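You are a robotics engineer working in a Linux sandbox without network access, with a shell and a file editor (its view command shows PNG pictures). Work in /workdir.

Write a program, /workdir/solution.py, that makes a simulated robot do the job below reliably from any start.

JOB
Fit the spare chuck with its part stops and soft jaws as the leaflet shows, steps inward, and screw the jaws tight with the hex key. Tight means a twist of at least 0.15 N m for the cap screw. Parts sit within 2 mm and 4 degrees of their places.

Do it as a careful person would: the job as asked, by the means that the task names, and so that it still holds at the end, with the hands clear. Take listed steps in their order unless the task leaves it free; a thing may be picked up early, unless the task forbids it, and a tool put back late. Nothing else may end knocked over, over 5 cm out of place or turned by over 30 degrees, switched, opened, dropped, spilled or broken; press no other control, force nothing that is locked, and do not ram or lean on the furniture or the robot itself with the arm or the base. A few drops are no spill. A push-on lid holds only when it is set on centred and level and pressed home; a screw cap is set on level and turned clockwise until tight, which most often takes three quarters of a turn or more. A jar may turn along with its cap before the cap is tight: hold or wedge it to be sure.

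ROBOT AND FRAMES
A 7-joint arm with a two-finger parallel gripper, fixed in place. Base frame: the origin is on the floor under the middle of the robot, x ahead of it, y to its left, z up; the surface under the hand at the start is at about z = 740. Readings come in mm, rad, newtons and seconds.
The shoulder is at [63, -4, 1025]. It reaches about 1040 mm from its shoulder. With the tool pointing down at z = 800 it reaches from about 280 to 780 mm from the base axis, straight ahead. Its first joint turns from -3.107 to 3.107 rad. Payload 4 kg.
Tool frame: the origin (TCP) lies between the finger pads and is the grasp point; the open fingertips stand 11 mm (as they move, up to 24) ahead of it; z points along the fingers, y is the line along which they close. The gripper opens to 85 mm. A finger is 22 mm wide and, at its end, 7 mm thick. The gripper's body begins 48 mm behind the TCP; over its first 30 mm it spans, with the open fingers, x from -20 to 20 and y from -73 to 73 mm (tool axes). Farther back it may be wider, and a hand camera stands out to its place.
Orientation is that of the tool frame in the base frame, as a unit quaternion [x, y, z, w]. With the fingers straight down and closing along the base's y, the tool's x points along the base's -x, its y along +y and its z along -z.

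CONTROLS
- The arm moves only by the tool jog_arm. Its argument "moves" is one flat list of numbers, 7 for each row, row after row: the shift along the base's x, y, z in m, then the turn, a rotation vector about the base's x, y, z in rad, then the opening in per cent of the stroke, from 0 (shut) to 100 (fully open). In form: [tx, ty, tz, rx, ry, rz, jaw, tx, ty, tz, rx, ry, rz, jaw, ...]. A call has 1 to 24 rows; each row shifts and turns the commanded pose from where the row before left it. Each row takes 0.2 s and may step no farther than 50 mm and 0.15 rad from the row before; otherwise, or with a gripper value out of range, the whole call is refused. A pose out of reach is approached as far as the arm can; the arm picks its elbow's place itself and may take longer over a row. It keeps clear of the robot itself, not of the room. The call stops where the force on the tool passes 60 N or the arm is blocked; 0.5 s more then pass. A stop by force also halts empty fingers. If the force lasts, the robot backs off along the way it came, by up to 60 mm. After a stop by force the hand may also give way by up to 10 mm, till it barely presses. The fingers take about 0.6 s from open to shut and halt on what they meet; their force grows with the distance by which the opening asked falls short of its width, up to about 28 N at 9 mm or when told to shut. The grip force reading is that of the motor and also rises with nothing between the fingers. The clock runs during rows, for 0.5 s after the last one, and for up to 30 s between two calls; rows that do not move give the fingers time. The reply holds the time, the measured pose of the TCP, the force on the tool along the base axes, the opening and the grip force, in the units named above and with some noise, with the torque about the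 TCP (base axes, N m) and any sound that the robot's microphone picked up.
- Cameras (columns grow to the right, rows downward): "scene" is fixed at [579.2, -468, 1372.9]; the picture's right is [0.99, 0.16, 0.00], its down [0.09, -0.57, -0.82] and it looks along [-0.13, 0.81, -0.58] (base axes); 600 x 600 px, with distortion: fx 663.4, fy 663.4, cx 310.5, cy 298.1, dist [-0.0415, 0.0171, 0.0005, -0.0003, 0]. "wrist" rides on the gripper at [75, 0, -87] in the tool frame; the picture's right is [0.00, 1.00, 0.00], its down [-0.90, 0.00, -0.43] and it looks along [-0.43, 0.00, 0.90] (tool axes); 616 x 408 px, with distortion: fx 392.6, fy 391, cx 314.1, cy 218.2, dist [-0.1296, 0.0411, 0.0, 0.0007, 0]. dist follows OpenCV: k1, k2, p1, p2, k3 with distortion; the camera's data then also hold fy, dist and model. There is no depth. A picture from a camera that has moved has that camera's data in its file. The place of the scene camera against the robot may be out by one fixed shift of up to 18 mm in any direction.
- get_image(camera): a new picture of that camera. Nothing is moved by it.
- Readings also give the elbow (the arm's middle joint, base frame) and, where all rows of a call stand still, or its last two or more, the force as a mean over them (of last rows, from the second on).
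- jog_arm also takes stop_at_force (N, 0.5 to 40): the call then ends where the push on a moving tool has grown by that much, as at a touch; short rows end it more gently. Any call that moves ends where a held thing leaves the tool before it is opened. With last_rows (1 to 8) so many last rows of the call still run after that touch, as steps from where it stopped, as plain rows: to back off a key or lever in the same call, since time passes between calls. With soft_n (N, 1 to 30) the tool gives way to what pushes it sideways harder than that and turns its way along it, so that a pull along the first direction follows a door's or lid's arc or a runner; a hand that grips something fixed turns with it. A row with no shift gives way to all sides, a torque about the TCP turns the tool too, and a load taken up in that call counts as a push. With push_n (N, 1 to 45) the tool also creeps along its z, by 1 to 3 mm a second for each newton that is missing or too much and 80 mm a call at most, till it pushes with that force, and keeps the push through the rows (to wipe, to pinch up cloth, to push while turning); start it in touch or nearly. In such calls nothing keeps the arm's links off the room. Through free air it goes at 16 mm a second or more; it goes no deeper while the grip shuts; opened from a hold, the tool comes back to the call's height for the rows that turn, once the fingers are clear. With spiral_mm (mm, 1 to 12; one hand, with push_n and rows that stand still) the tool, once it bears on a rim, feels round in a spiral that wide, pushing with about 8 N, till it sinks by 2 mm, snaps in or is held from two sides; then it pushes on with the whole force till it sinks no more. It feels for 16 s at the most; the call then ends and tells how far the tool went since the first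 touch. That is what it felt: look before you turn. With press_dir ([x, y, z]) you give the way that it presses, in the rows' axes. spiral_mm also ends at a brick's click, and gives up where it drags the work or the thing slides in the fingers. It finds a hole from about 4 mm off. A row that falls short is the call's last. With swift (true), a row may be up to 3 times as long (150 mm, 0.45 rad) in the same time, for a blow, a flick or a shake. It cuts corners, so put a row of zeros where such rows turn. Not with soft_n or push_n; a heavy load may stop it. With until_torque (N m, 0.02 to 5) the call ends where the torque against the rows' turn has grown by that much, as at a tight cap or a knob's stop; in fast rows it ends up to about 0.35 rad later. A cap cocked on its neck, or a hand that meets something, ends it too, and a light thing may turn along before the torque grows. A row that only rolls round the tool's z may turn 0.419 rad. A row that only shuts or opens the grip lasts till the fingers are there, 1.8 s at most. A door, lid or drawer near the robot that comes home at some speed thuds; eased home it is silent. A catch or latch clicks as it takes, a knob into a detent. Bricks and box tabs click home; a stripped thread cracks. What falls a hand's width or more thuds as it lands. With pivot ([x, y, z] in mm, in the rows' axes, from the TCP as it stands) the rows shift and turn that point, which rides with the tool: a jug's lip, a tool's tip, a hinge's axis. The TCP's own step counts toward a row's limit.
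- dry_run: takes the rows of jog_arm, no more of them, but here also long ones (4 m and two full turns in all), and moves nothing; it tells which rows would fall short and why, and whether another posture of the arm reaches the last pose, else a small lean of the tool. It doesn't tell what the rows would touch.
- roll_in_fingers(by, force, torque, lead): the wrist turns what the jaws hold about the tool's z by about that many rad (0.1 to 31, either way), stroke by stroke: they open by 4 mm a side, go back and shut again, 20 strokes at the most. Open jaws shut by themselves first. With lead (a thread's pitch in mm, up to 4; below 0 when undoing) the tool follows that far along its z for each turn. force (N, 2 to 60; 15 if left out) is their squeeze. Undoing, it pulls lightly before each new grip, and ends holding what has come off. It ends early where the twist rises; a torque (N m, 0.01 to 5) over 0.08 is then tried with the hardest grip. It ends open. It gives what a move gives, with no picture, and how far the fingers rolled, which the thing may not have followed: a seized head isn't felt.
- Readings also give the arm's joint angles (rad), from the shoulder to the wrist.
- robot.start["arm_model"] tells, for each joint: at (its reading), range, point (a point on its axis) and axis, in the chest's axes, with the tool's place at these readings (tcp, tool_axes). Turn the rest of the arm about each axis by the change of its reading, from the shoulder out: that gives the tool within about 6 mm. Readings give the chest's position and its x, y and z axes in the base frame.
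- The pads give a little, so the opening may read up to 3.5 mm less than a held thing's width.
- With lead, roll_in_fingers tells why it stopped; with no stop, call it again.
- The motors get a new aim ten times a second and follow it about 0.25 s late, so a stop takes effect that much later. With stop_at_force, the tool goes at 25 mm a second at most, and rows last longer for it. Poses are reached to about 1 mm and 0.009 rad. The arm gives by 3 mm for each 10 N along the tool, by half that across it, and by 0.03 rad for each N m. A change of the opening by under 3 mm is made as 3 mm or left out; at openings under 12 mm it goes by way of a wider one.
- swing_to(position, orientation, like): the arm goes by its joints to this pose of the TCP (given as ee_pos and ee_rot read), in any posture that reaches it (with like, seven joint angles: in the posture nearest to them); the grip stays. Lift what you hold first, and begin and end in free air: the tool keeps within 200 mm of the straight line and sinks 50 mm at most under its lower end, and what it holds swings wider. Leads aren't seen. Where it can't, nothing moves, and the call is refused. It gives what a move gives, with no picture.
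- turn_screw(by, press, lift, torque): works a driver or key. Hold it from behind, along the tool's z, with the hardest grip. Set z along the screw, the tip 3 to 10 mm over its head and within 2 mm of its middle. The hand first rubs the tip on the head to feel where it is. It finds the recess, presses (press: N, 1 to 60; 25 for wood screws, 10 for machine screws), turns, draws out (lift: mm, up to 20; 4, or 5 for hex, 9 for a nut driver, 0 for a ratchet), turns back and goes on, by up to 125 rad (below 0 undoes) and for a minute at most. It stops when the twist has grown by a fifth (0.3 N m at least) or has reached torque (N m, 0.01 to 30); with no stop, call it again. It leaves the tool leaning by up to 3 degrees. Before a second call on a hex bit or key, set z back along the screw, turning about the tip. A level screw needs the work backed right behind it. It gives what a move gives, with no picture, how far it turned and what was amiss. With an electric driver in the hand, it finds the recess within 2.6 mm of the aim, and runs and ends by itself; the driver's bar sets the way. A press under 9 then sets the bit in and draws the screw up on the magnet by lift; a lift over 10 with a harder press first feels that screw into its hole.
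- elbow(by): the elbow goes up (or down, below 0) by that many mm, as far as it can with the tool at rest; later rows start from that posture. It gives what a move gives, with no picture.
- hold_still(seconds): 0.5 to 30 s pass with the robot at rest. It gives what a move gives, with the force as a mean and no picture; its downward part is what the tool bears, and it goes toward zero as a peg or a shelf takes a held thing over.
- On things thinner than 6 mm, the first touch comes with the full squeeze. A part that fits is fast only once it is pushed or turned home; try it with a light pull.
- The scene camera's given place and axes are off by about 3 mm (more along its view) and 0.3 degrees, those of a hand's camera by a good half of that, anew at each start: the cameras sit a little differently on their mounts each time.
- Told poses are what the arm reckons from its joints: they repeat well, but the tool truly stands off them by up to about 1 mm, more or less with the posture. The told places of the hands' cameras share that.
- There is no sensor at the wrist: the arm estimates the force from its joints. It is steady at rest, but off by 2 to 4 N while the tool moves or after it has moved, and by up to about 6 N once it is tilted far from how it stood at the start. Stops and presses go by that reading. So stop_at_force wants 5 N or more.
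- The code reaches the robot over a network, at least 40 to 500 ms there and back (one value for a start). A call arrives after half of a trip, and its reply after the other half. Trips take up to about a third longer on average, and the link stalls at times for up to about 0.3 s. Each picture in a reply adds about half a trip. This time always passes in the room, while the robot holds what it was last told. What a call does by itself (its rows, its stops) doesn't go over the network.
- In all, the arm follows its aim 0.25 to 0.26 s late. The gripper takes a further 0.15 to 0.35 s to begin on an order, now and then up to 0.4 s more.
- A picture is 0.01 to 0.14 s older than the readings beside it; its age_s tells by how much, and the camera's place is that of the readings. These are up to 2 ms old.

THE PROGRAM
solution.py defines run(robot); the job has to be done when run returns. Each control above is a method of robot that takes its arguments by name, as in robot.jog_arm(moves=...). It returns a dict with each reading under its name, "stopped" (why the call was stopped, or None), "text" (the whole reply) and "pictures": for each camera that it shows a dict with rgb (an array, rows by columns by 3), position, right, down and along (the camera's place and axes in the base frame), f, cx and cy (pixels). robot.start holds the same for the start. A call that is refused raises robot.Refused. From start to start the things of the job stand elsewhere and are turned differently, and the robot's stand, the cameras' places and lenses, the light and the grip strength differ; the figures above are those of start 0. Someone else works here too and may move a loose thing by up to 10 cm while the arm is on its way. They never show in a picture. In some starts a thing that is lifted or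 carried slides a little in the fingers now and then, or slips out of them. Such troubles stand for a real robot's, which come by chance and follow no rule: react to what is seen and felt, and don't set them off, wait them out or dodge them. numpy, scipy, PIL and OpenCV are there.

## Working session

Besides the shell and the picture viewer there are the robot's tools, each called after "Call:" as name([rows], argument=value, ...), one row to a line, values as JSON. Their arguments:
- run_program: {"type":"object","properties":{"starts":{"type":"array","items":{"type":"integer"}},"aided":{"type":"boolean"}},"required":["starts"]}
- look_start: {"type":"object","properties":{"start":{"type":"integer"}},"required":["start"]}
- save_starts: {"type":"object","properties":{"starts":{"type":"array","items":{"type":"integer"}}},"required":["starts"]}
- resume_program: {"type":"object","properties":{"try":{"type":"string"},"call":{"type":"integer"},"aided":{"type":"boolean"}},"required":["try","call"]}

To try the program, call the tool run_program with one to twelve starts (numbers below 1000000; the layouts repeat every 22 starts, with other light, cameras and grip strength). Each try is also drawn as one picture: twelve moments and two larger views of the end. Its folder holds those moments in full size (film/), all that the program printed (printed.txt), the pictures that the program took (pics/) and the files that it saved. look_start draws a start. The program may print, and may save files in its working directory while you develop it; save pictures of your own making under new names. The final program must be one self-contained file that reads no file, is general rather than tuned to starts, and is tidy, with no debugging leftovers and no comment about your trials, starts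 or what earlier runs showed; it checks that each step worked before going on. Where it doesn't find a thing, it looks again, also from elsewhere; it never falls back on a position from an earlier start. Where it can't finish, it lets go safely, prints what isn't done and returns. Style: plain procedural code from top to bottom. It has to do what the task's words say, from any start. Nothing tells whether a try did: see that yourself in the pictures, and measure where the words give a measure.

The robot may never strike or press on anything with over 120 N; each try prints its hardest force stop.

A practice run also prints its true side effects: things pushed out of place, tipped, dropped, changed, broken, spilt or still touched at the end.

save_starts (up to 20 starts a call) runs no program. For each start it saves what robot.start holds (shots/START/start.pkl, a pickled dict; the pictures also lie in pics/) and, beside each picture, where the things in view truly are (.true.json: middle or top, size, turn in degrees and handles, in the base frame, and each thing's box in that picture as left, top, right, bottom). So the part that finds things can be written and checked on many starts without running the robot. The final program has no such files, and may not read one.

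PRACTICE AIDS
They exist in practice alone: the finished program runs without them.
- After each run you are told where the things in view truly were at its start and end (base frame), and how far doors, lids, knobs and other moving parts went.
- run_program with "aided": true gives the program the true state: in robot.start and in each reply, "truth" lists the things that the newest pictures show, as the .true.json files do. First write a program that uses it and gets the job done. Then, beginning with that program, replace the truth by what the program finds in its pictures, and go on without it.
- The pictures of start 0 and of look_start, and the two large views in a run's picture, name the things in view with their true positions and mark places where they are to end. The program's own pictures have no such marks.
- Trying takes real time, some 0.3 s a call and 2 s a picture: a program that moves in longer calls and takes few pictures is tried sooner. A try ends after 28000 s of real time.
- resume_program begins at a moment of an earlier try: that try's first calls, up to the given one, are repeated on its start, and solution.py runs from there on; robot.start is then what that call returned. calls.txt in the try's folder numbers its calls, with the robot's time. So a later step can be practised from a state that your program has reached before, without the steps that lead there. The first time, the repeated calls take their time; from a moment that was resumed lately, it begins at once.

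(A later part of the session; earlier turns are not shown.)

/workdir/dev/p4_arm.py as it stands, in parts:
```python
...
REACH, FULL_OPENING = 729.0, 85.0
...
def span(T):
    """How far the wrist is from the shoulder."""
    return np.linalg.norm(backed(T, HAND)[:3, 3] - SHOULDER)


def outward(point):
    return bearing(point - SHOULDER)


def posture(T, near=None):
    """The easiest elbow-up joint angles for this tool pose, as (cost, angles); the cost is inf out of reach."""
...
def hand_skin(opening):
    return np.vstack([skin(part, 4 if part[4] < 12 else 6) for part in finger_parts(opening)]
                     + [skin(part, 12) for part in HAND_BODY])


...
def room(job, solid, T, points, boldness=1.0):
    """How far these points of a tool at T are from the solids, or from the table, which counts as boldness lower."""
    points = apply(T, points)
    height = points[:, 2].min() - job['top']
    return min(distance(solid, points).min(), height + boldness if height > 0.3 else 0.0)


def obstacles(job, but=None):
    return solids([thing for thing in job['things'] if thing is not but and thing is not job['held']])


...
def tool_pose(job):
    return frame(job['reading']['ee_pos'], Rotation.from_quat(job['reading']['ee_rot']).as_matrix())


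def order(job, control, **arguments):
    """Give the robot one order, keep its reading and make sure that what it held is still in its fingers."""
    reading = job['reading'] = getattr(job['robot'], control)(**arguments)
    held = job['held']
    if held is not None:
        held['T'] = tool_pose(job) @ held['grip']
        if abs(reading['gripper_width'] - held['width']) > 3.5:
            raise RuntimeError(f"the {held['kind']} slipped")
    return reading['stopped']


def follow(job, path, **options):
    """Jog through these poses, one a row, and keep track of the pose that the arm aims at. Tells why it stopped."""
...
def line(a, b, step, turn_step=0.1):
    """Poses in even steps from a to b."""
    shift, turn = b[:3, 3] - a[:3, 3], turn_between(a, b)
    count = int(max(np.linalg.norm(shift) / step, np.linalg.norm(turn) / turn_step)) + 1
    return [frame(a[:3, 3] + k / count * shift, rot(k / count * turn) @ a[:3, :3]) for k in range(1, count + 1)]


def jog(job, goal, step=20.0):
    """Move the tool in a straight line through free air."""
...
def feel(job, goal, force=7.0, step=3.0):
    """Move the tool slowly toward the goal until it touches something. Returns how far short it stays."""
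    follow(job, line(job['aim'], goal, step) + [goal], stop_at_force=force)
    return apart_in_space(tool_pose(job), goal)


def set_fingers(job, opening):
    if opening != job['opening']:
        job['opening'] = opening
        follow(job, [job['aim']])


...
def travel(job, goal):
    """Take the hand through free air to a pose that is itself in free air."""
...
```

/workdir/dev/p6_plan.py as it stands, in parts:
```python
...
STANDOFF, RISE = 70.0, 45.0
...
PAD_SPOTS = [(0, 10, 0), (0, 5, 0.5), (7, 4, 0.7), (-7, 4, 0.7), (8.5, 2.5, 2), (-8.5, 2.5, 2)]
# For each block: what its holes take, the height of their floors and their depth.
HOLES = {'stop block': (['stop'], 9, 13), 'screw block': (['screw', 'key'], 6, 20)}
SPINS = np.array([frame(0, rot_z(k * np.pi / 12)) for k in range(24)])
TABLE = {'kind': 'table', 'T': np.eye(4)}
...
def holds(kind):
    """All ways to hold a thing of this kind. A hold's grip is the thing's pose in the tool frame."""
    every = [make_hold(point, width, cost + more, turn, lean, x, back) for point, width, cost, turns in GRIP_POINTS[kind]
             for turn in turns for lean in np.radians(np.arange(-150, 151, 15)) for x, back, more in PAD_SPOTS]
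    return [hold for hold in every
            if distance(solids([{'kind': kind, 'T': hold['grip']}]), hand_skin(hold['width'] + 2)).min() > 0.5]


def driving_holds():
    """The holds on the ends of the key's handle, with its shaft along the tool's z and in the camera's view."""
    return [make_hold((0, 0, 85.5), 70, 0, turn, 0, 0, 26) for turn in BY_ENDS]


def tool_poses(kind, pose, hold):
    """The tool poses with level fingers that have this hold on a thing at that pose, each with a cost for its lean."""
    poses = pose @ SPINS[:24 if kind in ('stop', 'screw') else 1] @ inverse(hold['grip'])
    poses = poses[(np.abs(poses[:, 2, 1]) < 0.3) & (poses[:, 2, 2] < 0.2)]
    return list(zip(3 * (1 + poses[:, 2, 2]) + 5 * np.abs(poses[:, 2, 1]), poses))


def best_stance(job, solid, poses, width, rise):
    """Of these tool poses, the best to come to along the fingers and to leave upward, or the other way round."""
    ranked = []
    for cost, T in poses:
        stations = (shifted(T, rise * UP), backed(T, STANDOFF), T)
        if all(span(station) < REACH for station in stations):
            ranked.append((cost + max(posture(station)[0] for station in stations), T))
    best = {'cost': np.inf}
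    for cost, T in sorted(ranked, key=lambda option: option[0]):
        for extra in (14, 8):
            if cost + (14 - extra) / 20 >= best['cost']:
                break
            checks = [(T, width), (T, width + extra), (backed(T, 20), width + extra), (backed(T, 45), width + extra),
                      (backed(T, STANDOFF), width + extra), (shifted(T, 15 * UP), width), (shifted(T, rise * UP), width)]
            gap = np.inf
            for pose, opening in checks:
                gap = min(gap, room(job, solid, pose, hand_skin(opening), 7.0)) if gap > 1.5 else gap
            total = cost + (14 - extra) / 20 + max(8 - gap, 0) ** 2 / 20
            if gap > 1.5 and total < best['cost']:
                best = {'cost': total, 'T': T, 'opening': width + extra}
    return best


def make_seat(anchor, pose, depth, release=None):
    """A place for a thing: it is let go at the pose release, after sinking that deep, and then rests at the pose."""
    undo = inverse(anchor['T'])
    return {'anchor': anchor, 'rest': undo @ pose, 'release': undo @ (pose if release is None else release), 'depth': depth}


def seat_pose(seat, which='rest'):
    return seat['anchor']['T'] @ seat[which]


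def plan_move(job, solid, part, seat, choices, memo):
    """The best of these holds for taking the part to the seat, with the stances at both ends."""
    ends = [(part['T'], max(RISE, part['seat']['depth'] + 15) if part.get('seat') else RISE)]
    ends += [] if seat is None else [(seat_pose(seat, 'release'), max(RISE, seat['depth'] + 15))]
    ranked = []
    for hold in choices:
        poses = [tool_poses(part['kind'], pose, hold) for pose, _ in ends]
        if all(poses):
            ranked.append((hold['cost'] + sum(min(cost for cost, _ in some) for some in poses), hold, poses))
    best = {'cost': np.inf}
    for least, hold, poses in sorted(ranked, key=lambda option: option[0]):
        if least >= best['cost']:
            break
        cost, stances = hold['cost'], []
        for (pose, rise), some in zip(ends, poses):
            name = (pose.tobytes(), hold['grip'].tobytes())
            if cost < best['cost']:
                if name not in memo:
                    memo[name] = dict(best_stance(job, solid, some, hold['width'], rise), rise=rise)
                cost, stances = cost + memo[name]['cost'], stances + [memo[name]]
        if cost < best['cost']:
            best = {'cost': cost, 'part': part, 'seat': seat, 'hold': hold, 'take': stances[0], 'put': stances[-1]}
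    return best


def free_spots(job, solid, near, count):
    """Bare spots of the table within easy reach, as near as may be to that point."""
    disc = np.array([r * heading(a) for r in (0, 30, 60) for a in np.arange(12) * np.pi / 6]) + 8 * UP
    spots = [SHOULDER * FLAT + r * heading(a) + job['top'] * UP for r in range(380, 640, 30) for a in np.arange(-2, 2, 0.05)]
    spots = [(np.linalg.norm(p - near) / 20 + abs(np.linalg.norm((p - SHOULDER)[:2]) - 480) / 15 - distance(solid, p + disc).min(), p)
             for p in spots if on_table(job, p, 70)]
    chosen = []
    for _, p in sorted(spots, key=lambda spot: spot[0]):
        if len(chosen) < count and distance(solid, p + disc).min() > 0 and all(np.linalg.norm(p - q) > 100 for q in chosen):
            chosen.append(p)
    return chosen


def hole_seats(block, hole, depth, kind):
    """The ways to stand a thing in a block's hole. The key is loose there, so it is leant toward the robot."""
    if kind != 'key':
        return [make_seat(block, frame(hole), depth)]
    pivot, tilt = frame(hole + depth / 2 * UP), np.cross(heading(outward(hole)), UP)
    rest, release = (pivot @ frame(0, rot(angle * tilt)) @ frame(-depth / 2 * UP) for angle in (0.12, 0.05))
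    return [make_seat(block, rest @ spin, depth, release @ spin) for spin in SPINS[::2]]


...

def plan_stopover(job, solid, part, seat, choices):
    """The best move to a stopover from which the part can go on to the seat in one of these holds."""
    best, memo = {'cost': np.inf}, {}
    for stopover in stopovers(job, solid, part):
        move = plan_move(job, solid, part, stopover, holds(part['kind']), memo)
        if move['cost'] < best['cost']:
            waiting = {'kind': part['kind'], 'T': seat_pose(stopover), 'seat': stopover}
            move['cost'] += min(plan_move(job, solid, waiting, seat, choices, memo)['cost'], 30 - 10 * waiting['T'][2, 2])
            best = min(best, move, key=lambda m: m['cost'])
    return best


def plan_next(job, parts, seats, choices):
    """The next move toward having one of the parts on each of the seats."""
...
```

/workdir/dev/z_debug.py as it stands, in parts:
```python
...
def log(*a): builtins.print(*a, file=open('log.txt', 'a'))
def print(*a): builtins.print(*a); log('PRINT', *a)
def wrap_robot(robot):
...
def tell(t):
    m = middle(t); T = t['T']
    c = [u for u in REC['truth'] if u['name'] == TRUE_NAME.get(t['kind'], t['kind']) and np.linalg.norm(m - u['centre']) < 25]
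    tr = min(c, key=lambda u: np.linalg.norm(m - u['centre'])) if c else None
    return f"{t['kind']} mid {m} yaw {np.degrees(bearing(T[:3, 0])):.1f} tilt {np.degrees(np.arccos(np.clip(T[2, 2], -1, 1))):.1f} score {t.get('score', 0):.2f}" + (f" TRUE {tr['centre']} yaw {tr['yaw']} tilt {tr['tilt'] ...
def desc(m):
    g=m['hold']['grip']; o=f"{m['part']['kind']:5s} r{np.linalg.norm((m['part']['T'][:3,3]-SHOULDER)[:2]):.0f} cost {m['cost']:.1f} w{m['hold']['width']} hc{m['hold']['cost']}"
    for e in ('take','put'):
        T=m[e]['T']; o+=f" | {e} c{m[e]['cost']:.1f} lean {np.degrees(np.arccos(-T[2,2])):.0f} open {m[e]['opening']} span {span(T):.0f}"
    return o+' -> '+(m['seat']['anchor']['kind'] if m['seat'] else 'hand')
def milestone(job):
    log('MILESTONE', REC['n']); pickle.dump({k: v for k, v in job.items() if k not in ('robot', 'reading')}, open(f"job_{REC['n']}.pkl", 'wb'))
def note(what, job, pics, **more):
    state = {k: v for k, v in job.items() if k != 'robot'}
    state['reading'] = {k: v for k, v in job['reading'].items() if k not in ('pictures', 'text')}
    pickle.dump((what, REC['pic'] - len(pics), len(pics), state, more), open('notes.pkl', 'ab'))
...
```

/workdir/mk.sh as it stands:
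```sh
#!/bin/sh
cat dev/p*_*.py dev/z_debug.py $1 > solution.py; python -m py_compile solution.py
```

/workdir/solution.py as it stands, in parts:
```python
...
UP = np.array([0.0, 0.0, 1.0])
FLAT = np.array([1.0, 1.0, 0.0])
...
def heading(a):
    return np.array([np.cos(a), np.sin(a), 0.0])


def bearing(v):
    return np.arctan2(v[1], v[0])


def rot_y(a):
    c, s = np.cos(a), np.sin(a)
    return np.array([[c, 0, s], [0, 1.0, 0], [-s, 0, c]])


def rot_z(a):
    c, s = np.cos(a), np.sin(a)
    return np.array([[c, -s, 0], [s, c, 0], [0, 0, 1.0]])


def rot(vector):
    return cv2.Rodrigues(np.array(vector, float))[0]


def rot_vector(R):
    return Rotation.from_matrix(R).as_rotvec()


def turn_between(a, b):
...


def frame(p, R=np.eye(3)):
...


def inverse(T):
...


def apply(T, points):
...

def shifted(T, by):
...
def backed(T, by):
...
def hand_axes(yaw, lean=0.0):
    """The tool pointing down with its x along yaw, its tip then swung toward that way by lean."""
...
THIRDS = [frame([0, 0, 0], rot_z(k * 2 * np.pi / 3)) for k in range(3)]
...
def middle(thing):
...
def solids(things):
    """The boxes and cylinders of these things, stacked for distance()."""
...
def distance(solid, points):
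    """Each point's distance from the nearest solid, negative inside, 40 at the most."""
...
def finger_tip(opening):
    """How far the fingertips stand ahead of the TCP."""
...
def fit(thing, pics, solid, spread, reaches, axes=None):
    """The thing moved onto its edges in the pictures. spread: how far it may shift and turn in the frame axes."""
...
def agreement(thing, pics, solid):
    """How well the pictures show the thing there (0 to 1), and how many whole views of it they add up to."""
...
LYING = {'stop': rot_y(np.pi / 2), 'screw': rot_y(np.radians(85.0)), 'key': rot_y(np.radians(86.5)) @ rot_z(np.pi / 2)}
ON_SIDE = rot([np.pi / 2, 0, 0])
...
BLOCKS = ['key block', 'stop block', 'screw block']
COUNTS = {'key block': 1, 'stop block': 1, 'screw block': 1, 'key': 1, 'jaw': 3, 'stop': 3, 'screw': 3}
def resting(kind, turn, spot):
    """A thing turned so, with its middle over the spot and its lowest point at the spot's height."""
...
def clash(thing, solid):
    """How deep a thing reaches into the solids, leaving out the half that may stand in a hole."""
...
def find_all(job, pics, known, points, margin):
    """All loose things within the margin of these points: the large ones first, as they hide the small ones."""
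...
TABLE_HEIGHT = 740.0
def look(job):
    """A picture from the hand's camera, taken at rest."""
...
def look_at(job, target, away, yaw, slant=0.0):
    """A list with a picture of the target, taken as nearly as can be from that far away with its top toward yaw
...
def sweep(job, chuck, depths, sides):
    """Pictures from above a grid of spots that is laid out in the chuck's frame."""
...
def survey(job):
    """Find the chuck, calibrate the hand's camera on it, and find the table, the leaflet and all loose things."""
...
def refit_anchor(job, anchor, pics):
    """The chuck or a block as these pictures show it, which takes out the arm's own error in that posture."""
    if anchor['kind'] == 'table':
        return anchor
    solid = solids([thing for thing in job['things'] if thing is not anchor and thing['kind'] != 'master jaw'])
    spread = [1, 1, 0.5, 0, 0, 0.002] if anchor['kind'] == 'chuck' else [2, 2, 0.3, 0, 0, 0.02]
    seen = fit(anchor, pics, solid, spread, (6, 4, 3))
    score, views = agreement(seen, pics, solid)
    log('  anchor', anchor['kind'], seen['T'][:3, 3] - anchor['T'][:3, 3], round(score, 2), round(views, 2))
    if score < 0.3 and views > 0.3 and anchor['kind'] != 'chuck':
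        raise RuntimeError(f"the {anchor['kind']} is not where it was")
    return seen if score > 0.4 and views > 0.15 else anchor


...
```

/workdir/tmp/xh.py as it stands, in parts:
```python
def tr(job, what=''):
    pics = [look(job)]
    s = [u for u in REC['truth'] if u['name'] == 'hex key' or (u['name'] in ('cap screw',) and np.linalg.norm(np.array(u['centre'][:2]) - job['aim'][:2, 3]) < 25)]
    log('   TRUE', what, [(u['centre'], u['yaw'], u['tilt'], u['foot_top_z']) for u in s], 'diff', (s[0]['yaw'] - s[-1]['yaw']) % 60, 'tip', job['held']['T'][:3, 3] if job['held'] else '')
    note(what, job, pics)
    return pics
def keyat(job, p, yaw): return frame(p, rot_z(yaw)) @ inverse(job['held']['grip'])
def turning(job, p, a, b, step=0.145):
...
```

```bash
cd /workdir; cp -r dev tmp/dev_old1; python - <<'E'
s=open('dev/p6_plan.py').read()
old=s[s.index("# For each block: what"):s.index("SPINS =")]
s=s.replace(old,'''# For each block: what its holes take, their places along it, the height of their floors and their depth.
HOLES = {'key block': (['key'], [0], 6, 40), 'stop block': (['stop'], [-45.5, 0, 45.5], 9, 13),
         'screw block': (['screw', 'key'], [-45.5, 0, 45.5], 6, 20)}
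''')
old=s[s.index("def plan_move"):s.index("def free_spots")]
s=s.replace(old,'''def plan_move(job, solid, part, seat, choices, memo):
    """The best of these holds for taking the part to the seat, with the stances at both ends.
    Without a seat the part is only taken; a part in the hand keeps its hold."""
    ends = [] if part is job['held'] else [(part['T'], part['seat']['depth'] if part.get('seat') else 0)]
    ends += [] if seat is None else [(seat_pose(seat, 'release'), seat['depth'])]
    ranked = []
    for hold in [dict(part, cost=0)] if part is job['held'] else choices:
        poses = [tool_poses(part['kind'], pose, hold) for pose, _ in ends]
        if all(poses):
            ranked.append((hold['cost'] + sum(min(cost for cost, _ in some) for some in poses), hold, poses))
    best = {'cost': np.inf}
    for least, hold, poses in sorted(ranked, key=lambda option: option[0]):
        if least >= best['cost']:
            break
        cost, stances = hold['cost'], []
        for (pose, depth), some in zip(ends, poses):
            name, rise = (pose.tobytes(), hold['grip'].tobytes()), max(RISE, depth + 22)
            if cost < best['cost']:
                if name not in memo:
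                    memo[name] = dict(best_stance(job, solid, some, hold['width'], rise), rise=rise)
                cost, stances = cost + memo[name]['cost'], stances + [memo[name]]
        if cost < best['cost']:
            best = {'cost': cost, 'part': part, 'seat': seat, 'hold': hold, 'take': stances[0], 'put': stances[-1]}
    return best


''')
old=s[s.index("def hole_seats"):s.index("def plan_stopover")]
s=s.replace(old,'''def holes(job, kind):
    """The holes in the blocks that take this kind: the block, the middle of the hole's floor, and its depth."""
    for block in job['things']:
        kinds, places, floor, depth = HOLES.get(block['kind'], ([], [], 0, 0))
        if kind in kinds:
            yield from ((block, apply(block['T'], [x, 0, floor]), depth) for x in places)


def hole_seats(block, hole, depth, kind):
    """The ways to stand a thing in a block's hole. The key is loose in a screw's, so it is leant toward the robot."""
    pivot, tilt = frame(hole + depth / 2 * UP), np.cross(heading(outward(hole)), UP)
    angles = (0.12, 0.05) if kind == 'key' and block['kind'] != 'key block' else (0, 0)
    rest, release = (pivot @ frame(0, rot(angle * tilt)) @ frame(-depth / 2 * UP) for angle in angles)
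    return [make_seat(block, rest @ spin, depth, release @ spin) for spin in SPINS[::2 if kind == 'key' else 24]]


def table_seats(job, solid, part, turns):
    return [make_seat(TABLE, resting(part['kind'], spin[:3, :3] @ turn, spot)['T'], 0)
            for spot in free_spots(job, solid, part['T'][:3, 3], 2) for turn in turns for spin in SPINS[::2]]


def stopovers(job, solid, part):
    """Seats where a part can wait for a new grip: empty holes in the blocks, or bare table."""
    kind, seats = part['kind'], []
    for block, hole, depth in holes(job, kind):
        if distance(solid, (hole + (depth + 10) * UP)[None])[0] > 8 and np.linalg.norm(hole - part['T'][:3, 3]) > 20:
            seats += hole_seats(block, hole, depth, kind)
    turns = {'jaw': [np.eye(3)] + [ON_SIDE] * int(part['T'][2, 2] < -0.5), 'screw': [LYING['screw']]}
    return seats + (table_seats(job, solid, part, turns[kind]) if kind in turns else [])


''')
s=s.replace("""        for extra in (14, 8):""","""        for extra in (14, 8):""")
s=s.replace("best = {'cost': total, 'T': T, 'opening': width + extra}","best = {'cost': total, 'T': T, 'opening': min(width + extra, FULL_OPENING)}")
open('dev/p6_plan.py','w').write(s)
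E
cat > dev/p7_handle.py <<'E'


# ---------------------------------------------------------------- measuring from close by

def of_kind(job, kind):
    return [thing for thing in job['things'] if thing['kind'] == kind]


def judged(thing, pics, solid):
    return dict(thing, **dict(zip(('score', 'views'), agreement(thing, pics, solid))))


def absent(seen):
    return seen['views'] > 0.3 and seen['score'] < 0.35


def refit_anchor(job, anchor, pics):
    """The chuck or a block as these pictures show it, which takes out the arm's own error in that posture."""
    if anchor is TABLE:
        return dict(anchor, score=0, views=0)
    solid = solids([thing for thing in job['things'] if thing is not anchor and thing['kind'] != 'master jaw'])
    spread = [1, 1, 0.5, 0, 0, 0.002] if anchor['kind'] == 'chuck' else [2, 2, 0.3, 0, 0, 0.02]
    seen = judged(fit(anchor, pics, solid, spread, (6, 4, 3)), pics, solid)
    log('  anchor', anchor['kind'], seen['T'][:3, 3] - anchor['T'][:3, 3], round(seen['score'], 2), round(seen['views'], 2))
    return seen if seen['score'] > 0.4 and seen['views'] > 0.15 else dict(seen, T=anchor['T'])


def refit(job, thing, pics):
    """The thing as these pictures show it near its known pose, with a score and the number of views."""
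    solid, seat = obstacles(job, thing), thing.get('seat')
    if seat and seat['anchor']['kind'] in BLOCKS:
        motion = refit_anchor(job, seat['anchor'], pics)['T'] @ inverse(seat['anchor']['T'])
        thing, tilt = dict(thing, T=motion @ thing['T']), 1.5 / seat['depth']
        pivot = frame(apply(thing['T'], seat['depth'] / 2 * UP))
        return judged(fit(thing, pics, solid, [0.4, 0.4, 0, tilt, tilt, 0.1], (12, 8, 5, 3), pivot), pics, solid)
    if seat and seat['anchor']['kind'] == 'chuck':
        return judged(fit(thing, pics, solid, [1.5, 1.5, 1.5, 0.02, 0.02, 0.03], (6, 4, 3)), pics, solid)
    return judged(fit(thing, pics, solid, [3, 3, 0, 0, 0, 0.1], (8, 5, 3)), pics, solid)


def check_grip(job, pics):
    """Measure how the held thing lies between the fingers, as it may have slid down or swung there."""
    held, tool, solid = job['held'], tool_pose(job), obstacles(job)
    pads = frame(apply(held['T'], held['point']), hand_axes(bearing(tool[:3, 1]) + np.pi / 2))
    tries = []
    for slide, swing in [(0, 0), (3, 0), (6, 0), (10, 0), (0, 0.1), (0, -0.1), (4, 0.1), (4, -0.1), (2, 0.25), (2, -0.25)]:
        start = dict(held, T=pads @ frame([0, 0, slide], rot_y(swing)) @ inverse(pads) @ held['T'])
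        seen = fit(start, pics, solid, [0.6, 0.3, 2, 0.005, 0.02, 0], (6, 4, 3), pads)
        tries.append((agreement(seen, pics, solid)[0] - 0.1 * (slide > 0) - 0.15 * (swing != 0), seen['T']))
        if tries[-1][0] > 0.7:
            break
    score, T = max(tries, key=lambda option: option[0])
    log('  grip', len(tries), (inverse(pads) @ T @ inverse(held['T']) @ pads)[:3, 3], np.degrees(turn_between(inverse(pads) @ held['T'], inverse(pads) @ T))[1].round(1), 'tip', T[:3, 3] - held['T'][:3, 3], np.round(agreement(held, pics, solid), 2), round(score, 2))
    note('grip', job, pics)
    if score > 0.3:
        held.update(T=T, grip=inverse(tool) @ T)
    log('   ', tell(held))


# ---------------------------------------------------------------- picking and placing

def take(job, move):
    """Look at the part on the way in, grip it and lift it."""
    part, hold, stance = move['part'], move['hold'], move['take']
    goal = stance['T']
    set_fingers(job, stance['opening'])
    travel(job, backed(goal, STANDOFF))
    for away in (18, 0):
        pics = [look(job)]
        seen = refit(job, part, pics)
        log('  seen', seen['T'][:3, 3] - part['T'][:3, 3], round(seen['views'], 2), tell(seen))
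        note('take', job, pics, part=part)
        if absent(seen):
            raise RuntimeError(f"the {part['kind']} is not where it was")
        if seen['views'] > 0.2:
            goal, part['T'] = seen['T'] @ inverse(part['T']) @ goal, seen['T']
        if feel(job, backed(goal, away), step=5 if away else 3) > 3:
            raise RuntimeError('the fingers met something')
    set_fingers(job, 0.0)
    width = job['reading']['gripper_width']
    if not -3.5 < width - hold['width'] < 2:
        raise RuntimeError(f"the {part['kind']} was not caught")
    missed = inverse(tool_pose(job)) @ goal
    grip = frame(missed[:3, 3] * [1, 0, 1], rot_y(rot_vector(missed[:3, :3])[1])) @ hold['grip']
    part.update(grip=grip, point=hold['point'], width=width, seat=None)
    job['held'] = part
    jog(job, shifted(job['aim'], stance['rise'] * UP), 8)


def sink(job, release, depth):
    """Lower what is held to the pose release, trying round about if it meets a rim. Tells whether it got there."""
    held, slack = job['held'], min(depth / 2, 5) if depth else 5
    for k, aside in enumerate([0] + [0.9 * heading(a) for a in (0, 2.1, 4.2)] + [1.7 * heading(a) for a in range(1, 7)]):
        goal = shifted(release, aside) @ inverse(held['grip'])
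        jog(job, shifted(goal, (depth + 5) * UP), 5)
        feel(job, shifted(goal, -1.5 * UP), force=8.0, step=2.5)
        log('  sunk', k, held['T'][:3, 3] - release[:3, 3])
        if held['T'][2, 3] - release[2, 3] > slack and k == 0:
            check_grip(job, [look(job)])
        if held['T'][2, 3] - release[2, 3] < slack:
            return True
        jog(job, shifted(job['aim'], 4 * UP), 5)
    return False


def let_go(job, opening):
    job['held'] = None
    set_fingers(job, opening)
    jog(job, backed(job['aim'], 20), 5)
    jog(job, backed(job['aim'], STANDOFF - 20))


def put(job, move):
    """Carry the held part over its seat, aim it by a picture, set it in, let go and see that it stays."""
    part, seat, stance = move['part'], move['seat'], move['put']
    place = inverse(seat['anchor']['T']) @ stance['T'] @ move['hold']['grip']
    travel(job, shifted(stance['T'], stance['rise'] * UP))
    for _ in range(2):
        pics = [look(job)]
        check_grip(job, pics)
        anchor = refit_anchor(job, seat['anchor'], pics)
        if anchor['kind'] in BLOCKS and absent(anchor):
            raise RuntimeError(f"the {anchor['kind']} is not where it was")
        release = anchor['T'] @ place
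        jog(job, shifted(release, (seat['depth'] + 16) * UP) @ inverse(part['grip']))
        if sink(job, release, seat['depth']):
            break
        jog(job, shifted(release, stance['rise'] * UP) @ inverse(part['grip']), 10)
    else:
        raise RuntimeError(f"the {part['kind']} does not go in")
    let_go(job, stance['opening'])
    part.update(T=seat_pose(seat), seat=seat)
    pics = [look(job)]
    seen = refit(job, part, pics)
    log('  placed', seen['T'][:3, 3] - part['T'][:3, 3], round(seen['views'], 2), tell(seen))
    note('placed', job, pics, part=part)
    if absent(seen):
        raise RuntimeError(f"the {part['kind']} did not stay in its place")


def carry_out(job, move):
    log('MOVE', desc(move))
    milestone(job)
    if job['held'] is None:
        take(job, move)
    if move['seat'] is not None:
        put(job, move)


# ---------------------------------------------------------------- keeping track, and troubles

def lodge(job, thing):
    """Note whether a thing sits properly on one of the chuck's seats or stands in a block's hole."""
    kind, thing['seat'] = thing['kind'], None
    for seat in job['seats'].get(kind, []):
        there = dict(thing, T=seat_pose(seat))
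        shift, turn = np.abs(middle(thing) - middle(there)), np.abs(turn_between(thing['T'], there['T']))
        if max(shift[:2]) < 2 and shift[2] < (1.5 if kind == 'jaw' else 4) and max(turn[:3 if kind == 'jaw' else 2]) < 0.07:
            thing.update(there, seat=seat)
    for block, hole, depth in holes(job, kind):
        if np.linalg.norm(thing['T'][:3, 3] - hole) < 5 and thing['T'][2, 2] > 0.95:
            thing['seat'] = make_seat(block, thing['T'], depth)


def empty_seats(job, kind):
    return [seat for seat in job['seats'][kind] if not any(part.get('seat') is seat for part in of_kind(job, kind))]


def missing(job):
    return [kind for kind, count in COUNTS.items() if len(of_kind(job, kind)) < count]


def restock(job, pics, points, margin):
    """Bring the list of things up to date with these pictures."""
    note('restock', job, pics, points=points, margin=margin)
    for thing in [thing for thing in job['things'] if thing['kind'] in COUNTS]:
        seen = refit(job, thing, pics)
        if seen['views'] > 0.5 and seen['score'] < 0.45:
            log('  gone', tell(seen))
            job['things'] = [other for other in job['things'] if other is not thing]
        elif seen['views'] > 0.9:
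            if thing.get('seat') and thing['seat']['anchor'] is job['chuck']: log('  seated', middle(seen) - middle(thing), np.degrees(turn_between(thing['T'], seen['T'])), round(seen['views'], 1), tell(seen))
            thing['T'] = seen['T']
            lodge(job, thing)
    for kind in job['seats']:
        for seat in empty_seats(job, kind):
            seen = refit(job, {'kind': kind, 'T': seat_pose(seat), 'seat': seat}, pics)
            if kind in missing(job) and seen['views'] > 0.5 and seen['score'] > 0.55 and clash(seen, obstacles(job)) < 20:
                lodge(job, seen)
                log('  found on seat', tell(seen))
                job['things'].append(seen)
    for thing in find_all(job, pics, job['things'], points, margin):
        job['things'].append(thing)
        lodge(job, thing)
        log('  found', tell(thing))


def look_round(job, spot, away, margin):
    """Look at a spot from three sides and take stock of the things there."""
    set_fingers(job, FULL_OPENING)
    views = [(-1.8, -0.35), (0, 0), (1.8, -0.35)]
    pics = [pic for turn, slant in views for pic in look_at(job, spot, away, outward(spot) + turn, slant)]
    restock(job, pics, [spot], margin)
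    return pics


def back_off(job):
    """Take the hand out from among the things, along its fingers or upward."""
    here = job['aim'] = tool_pose(job)
    solid, points = obstacles(job), hand_skin(round(job['reading']['gripper_width']))
    ways = [60 * UP] if job['held'] else [-60 * here[:3, 2], 60 * UP]
    way = max(ways, key=lambda way: room(job, solid, shifted(here, way / 3), points) - 50 * (span(shifted(here, way)) > REACH))
    feel(job, shifted(here, way), force=25, step=5)
    job['aim'] = tool_pose(job)


def put_down(job):
    """Set down what the hand holds: in a hole or as it rests best, or else on the table just as it is held."""
    held, solid = job['held'], obstacles(job)
    for seats in (stopovers(job, solid, held), table_seats(job, solid, held, [held['T'][:3, :3]])):
        moves = [plan_move(job, solid, held, seat, [], {}) for seat in seats]
        move = min(moves, key=lambda m: m['cost'], default={'cost': np.inf})
        if move['cost'] < np.inf and job['held']:
            try:
                carry_out(job, move)
            except RuntimeError:
                if not job['held']:
                    return
                back_off(job)


def free_hand(job):
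    """Get the hand empty and clear of the things."""
    if job['held']:
        back_off(job)
        put_down(job)
    job['held'] = None
    set_fingers(job, min(max(job['opening'], job['reading']['gripper_width'] + 8), FULL_OPENING))
    back_off(job)


def recover(job):
    """After a trouble: look afresh at the things round that place, and at the whole table if one is missing."""
    spot = apply(tool_pose(job), [0, 0, 50]) * FLAT + (job['top'] + 20) * UP
    milestone(job)
    free_hand(job)
    pics = look_round(job, spot, 330, 220)
    if missing(job):
        pics += sweep(job, job['chuck']['T'], (85, -120), (420, 210, 0, -210, -420))
        restock(job, pics, job['table'][:, 0], 0)


def persist(job, step, *arguments):
    """Do a step, and after a trouble look again and start it anew."""
    for attempt in range(7):
        try:
            if attempt:
                recover(job)
            return step(job, *arguments)
        except (RuntimeError, job['robot'].Refused) as trouble:
            print(f'trouble: {trouble}')
    raise RuntimeError('too many troubles')
E
cat > dev/p8_screw.py <<'E'


# ---------------------------------------------------------------- tightening

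PITCH, RUN, HEAD = 1.25, 7.0, 43.0
HALF_STROKE, SLACK, TIGHT = 2.6, 0.05, 0.6


def key_pose(job, axes, yaw, height, aside=0.0):
    """The tool pose that has the key's tip that high in the frame axes, turned by yaw about their z."""
    return axes @ frame(height * UP + aside, rot_z(yaw)) @ inverse(job['held']['grip'])


def key_state(job, axes, tool):
    """The yaw and the height of the key in the frame axes with the tool at that pose."""
    key = inverse(axes) @ tool @ job['held']['grip']
    return bearing(key[:3, 0]), key[2, 3]


def screw_axes(job, head):
    """A frame on a screw's head to turn the key in. At yaw 0 the wrist is in the middle of its range,
    and z leans toward the robot as far as the reach asks for."""
    level = rot_z(outward(head) - bearing(job['held']['grip'][:3, 0]))
    for lean in np.arange(0, 0.09, 0.005):
        axes = frame(head, rot(lean * np.cross(heading(outward(head)), UP)) @ level)
        if max(span(key_pose(job, axes, yaw, 0)) for yaw in range(7)) < REACH - 6:
            break
    return axes


def enter_socket(job, axes, yaw):
    """Lower the key onto the head, a little farther round each time, until it drops into the socket."""
    height = 2.0
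    for k in range(8):
        jog(job, key_pose(job, axes, yaw - 0.13 * k, height + 2.5), 10)
        if feel(job, key_pose(job, axes, yaw - 0.13 * k, -11), step=2.5) < 1.2:
            raise RuntimeError('the key met no screw')
        height = key_state(job, axes, tool_pose(job))[1]
        log('  peck', k, round(height, 1))
        if height < -3 or k == 7:
            return
        jog(job, shifted(job['aim'], 3 * UP))


def pull_tight(job, axes):
    """Turn on in small steps until the screw bears the twist, then ease off. Tells whether it bore it."""
    yaw, height = key_state(job, axes, job['aim'])
    twists = []
    for turn in [-SLACK] + list(np.arange(1, 15) * 0.05):
        follow(job, [key_pose(job, axes, yaw - turn, height)] * 2)
        twists.append(job['reading']['torque'][2])
        if twists[-1] - twists[0] > TIGHT + 0.1:
            break
    follow(job, [key_pose(job, axes, yaw - turn + SLACK * 1.4, height)] * 2)
    log('  twists', twists, job['reading']['torque'][2])
    return twists[-1] - job['reading']['torque'][2] > TIGHT - 0.15


def tighten(job, seat):
    """Run a screw down stroke by stroke and pull it tight. Before each stroke the key is aimed by a picture."""
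    key, head = job['held'], frame(HEAD * UP)
    axes, yaw = screw_axes(job, (seat_pose(seat) @ head)[:3, 3]), HALF_STROKE
    travel(job, key_pose(job, axes, yaw, 20))
    for count in range(20):
        pics = [look(job)]
        check_grip(job, pics)
        if key['grip'][2, 2] > -0.99 or apply(key['grip'], key['point'])[2] > finger_tip(key['width']) - 10:
            raise RuntimeError('the key has shifted in the fingers')
        axes = screw_axes(job, (refit_anchor(job, job['chuck'], pics)['T'] @ seat['rest'] @ head)[:3, 3])
        log('  axes', axes[:3, 3], axes[:3, 2], 'grip', key['grip'][:3, 3], key['grip'][:3, 2])
        enter_socket(job, axes, yaw)
        yaw, height = key_state(job, axes, job['aim'])
        wobble = 0.6 * (count % 4) * (seat['sunk'] >= RUN and height > -3)
        stroke = [key_pose(job, axes, y, height, wobble * heading(1.2 * y + count))
                  for y in np.linspace(yaw, -HALF_STROKE, 38)[1:]]
        stopped = follow(job, stroke, push_n=10, until_torque=0.4)
        tr(job, 'stroke')
        log('  off', apply(inverse(axes), key['T'][:3, 3]), stopped)
        if np.linalg.norm(apply(inverse(axes), key['T'][:3, 3])[:2]) > 4:
            raise RuntimeError('the key ran off the screw')
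        seat['tight'] = bool(stopped) and pull_tight(job, axes)
        end, height = key_state(job, axes, job['aim'])
        advance = RUN - seat['sunk'] if seat['tight'] else min((yaw - end) * PITCH / (2 * np.pi), RUN - seat['sunk'])
        seat.update(sunk=seat['sunk'] + advance, rest=shifted(seat['rest'], -advance * UP))
        end += 0 if stopped else SLACK
        follow(job, [key_pose(job, axes, end, height)] + line(key_pose(job, axes, end, height), key_pose(job, axes, end, 20), 4))
        if seat['tight']:
            return jog(job, key_pose(job, axes, end, 22))
        yaw = HALF_STROKE + 0.1 - (HALF_STROKE + 0.1 - end) % (np.pi / 3)
        follow(job, [job['aim'] @ frame(0, rot_z((end - yaw) * k / 13)) for k in range(1, 14)])
        jog(job, key_pose(job, axes, yaw, 20))
    raise RuntimeError('the screw does not come tight')
E
cat > dev/p9_job.py <<'E'


# ---------------------------------------------------------------- the job

# Each kind's seat on the chuck: its radius and height, the depth of the fit, and how far the part slides in by itself.
SEATS = {'stop': (-35.06, -13, 13, 0), 'jaw': (52.2, 6, 3.5, 0), 'screw': (52.05, 3, 20, 14)}


def take_stock(job):
    """Lay out the seats on the chuck, and see that all parts, the key and the blocks are known."""
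    chuck = job['chuck']
    job['seats'] = {kind: [make_seat(chuck, chuck['T'] @ third @ frame([radius, 0, z]), depth,
                                     chuck['T'] @ third @ frame([radius, 0, z + slide])) for third in THIRDS]
                    for kind, (radius, z, depth, slide) in SEATS.items()}
    for seat in job['seats']['screw']:
        seat.update(sunk=0.0, tight=False)
    for thing in job['things']:
        lodge(job, thing)
        log(tell(thing), bool(thing['seat']))
    job['key yaw'] = next((bearing(key['T'][:3, 0]) for key in of_kind(job, 'key')), None)


def fit_parts(job, kind):
    """Put a part of this kind on each of its seats on the chuck, and check the seats from three sides."""
    for _ in range(15):
        if not empty_seats(job, kind):
            look_round(job, apply(job['chuck']['T'], 20 * UP), 230, 120)
            if not empty_seats(job, kind):
                return
        loose = [part for part in of_kind(job, kind) if not part['seat'] or part['seat']['anchor'] is not job['chuck']]
        if not loose:
            raise RuntimeError(f'a {kind} is missing')
        carry_out(job, plan_next(job, loose, empty_seats(job, kind), holds(kind)))
    raise RuntimeError(f'the {kind}s are not all in place')


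def the_key(job):
    if not of_kind(job, 'key') or not of_kind(job, 'key block'):
        raise RuntimeError('the key or its block is missing')
    return of_kind(job, 'key')[0]


def tighten_screws(job):
    """Get the key into the fingers, by way of a stopover if its block is far away, and tighten each screw."""
    if empty_seats(job, 'screw'):
        fit_parts(job, 'screw')
    for _ in range(4):
        if job['held'] is None:
            carry_out(job, plan_next(job, [the_key(job)], [None], driving_holds()))
    if job['held'] is None:
        raise RuntimeError('no straight grip on the key')
    for seat in job['seats']['screw']:
        if not seat['tight']:
            milestone(job)
            tighten(job, seat)


def return_key(job):
    """Stand the key in its block, turned as it was found."""
    for _ in range(4):
        key, block = the_key(job), of_kind(job, 'key block')[0]
        _, _, floor, depth = HOLES['key block']
        home = make_seat(block, frame(apply(block['T'], floor * UP), rot_z(job['key yaw'])), depth)
        move = plan_next(job, [key], [home], holds('key'))
        carry_out(job, move)
        if move['seat'] is home:
            return
    raise RuntimeError('the key is not back in its block')


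def run(robot):
    robot = wrap_robot(robot)
    job = {'robot': robot, 'reading': robot.start, 'opening': FULL_OPENING, 'trim': np.eye(4), 'top': TABLE_HEIGHT,
           'things': [], 'held': None}
    job['aim'] = tool_pose(job)
    try:
        survey(job)
        take_stock(job)
        for kind in SEATS:
            persist(job, fit_parts, kind)
        persist(job, tighten_screws)
        persist(job, return_key)
        look_round(job, apply(job['chuck']['T'], 20 * UP), 260, 120)
        print('done', job['reading']['t'], 'cpu', time.process_time())
    except Exception:
        print(traceback.format_exc())
E
python - <<'E'
s=open('/workdir/dev/p4_arm.py').read()
s=s.replace("""            raise RuntimeError(f"the {held['kind']} slipped")""","""            job.update(held=None, things=[thing for thing in job['things'] if thing is not held])
            raise RuntimeError(f"the {held['kind']} slipped")""")
open('/workdir/dev/p4_arm.py','w').write(s)
s=open('/workdir/dev/p7_handle.py').read()
s=s.replace("if anchor is TABLE:","if anchor['kind'] == 'table':")
open('/workdir/dev/p7_handle.py','w').write(s)
s=open('/workdir/tmp/xh.py').read()
s=s[:s.index('def keyat')].replace("    log('   TRUE'","    if s: log('   TRUE'")
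open('/workdir/dev/z_debug.py','a').write(s)
E
./mk.sh; python -m pyflakes solution.py 2>/dev/null | head
```

```text
(no output)
```

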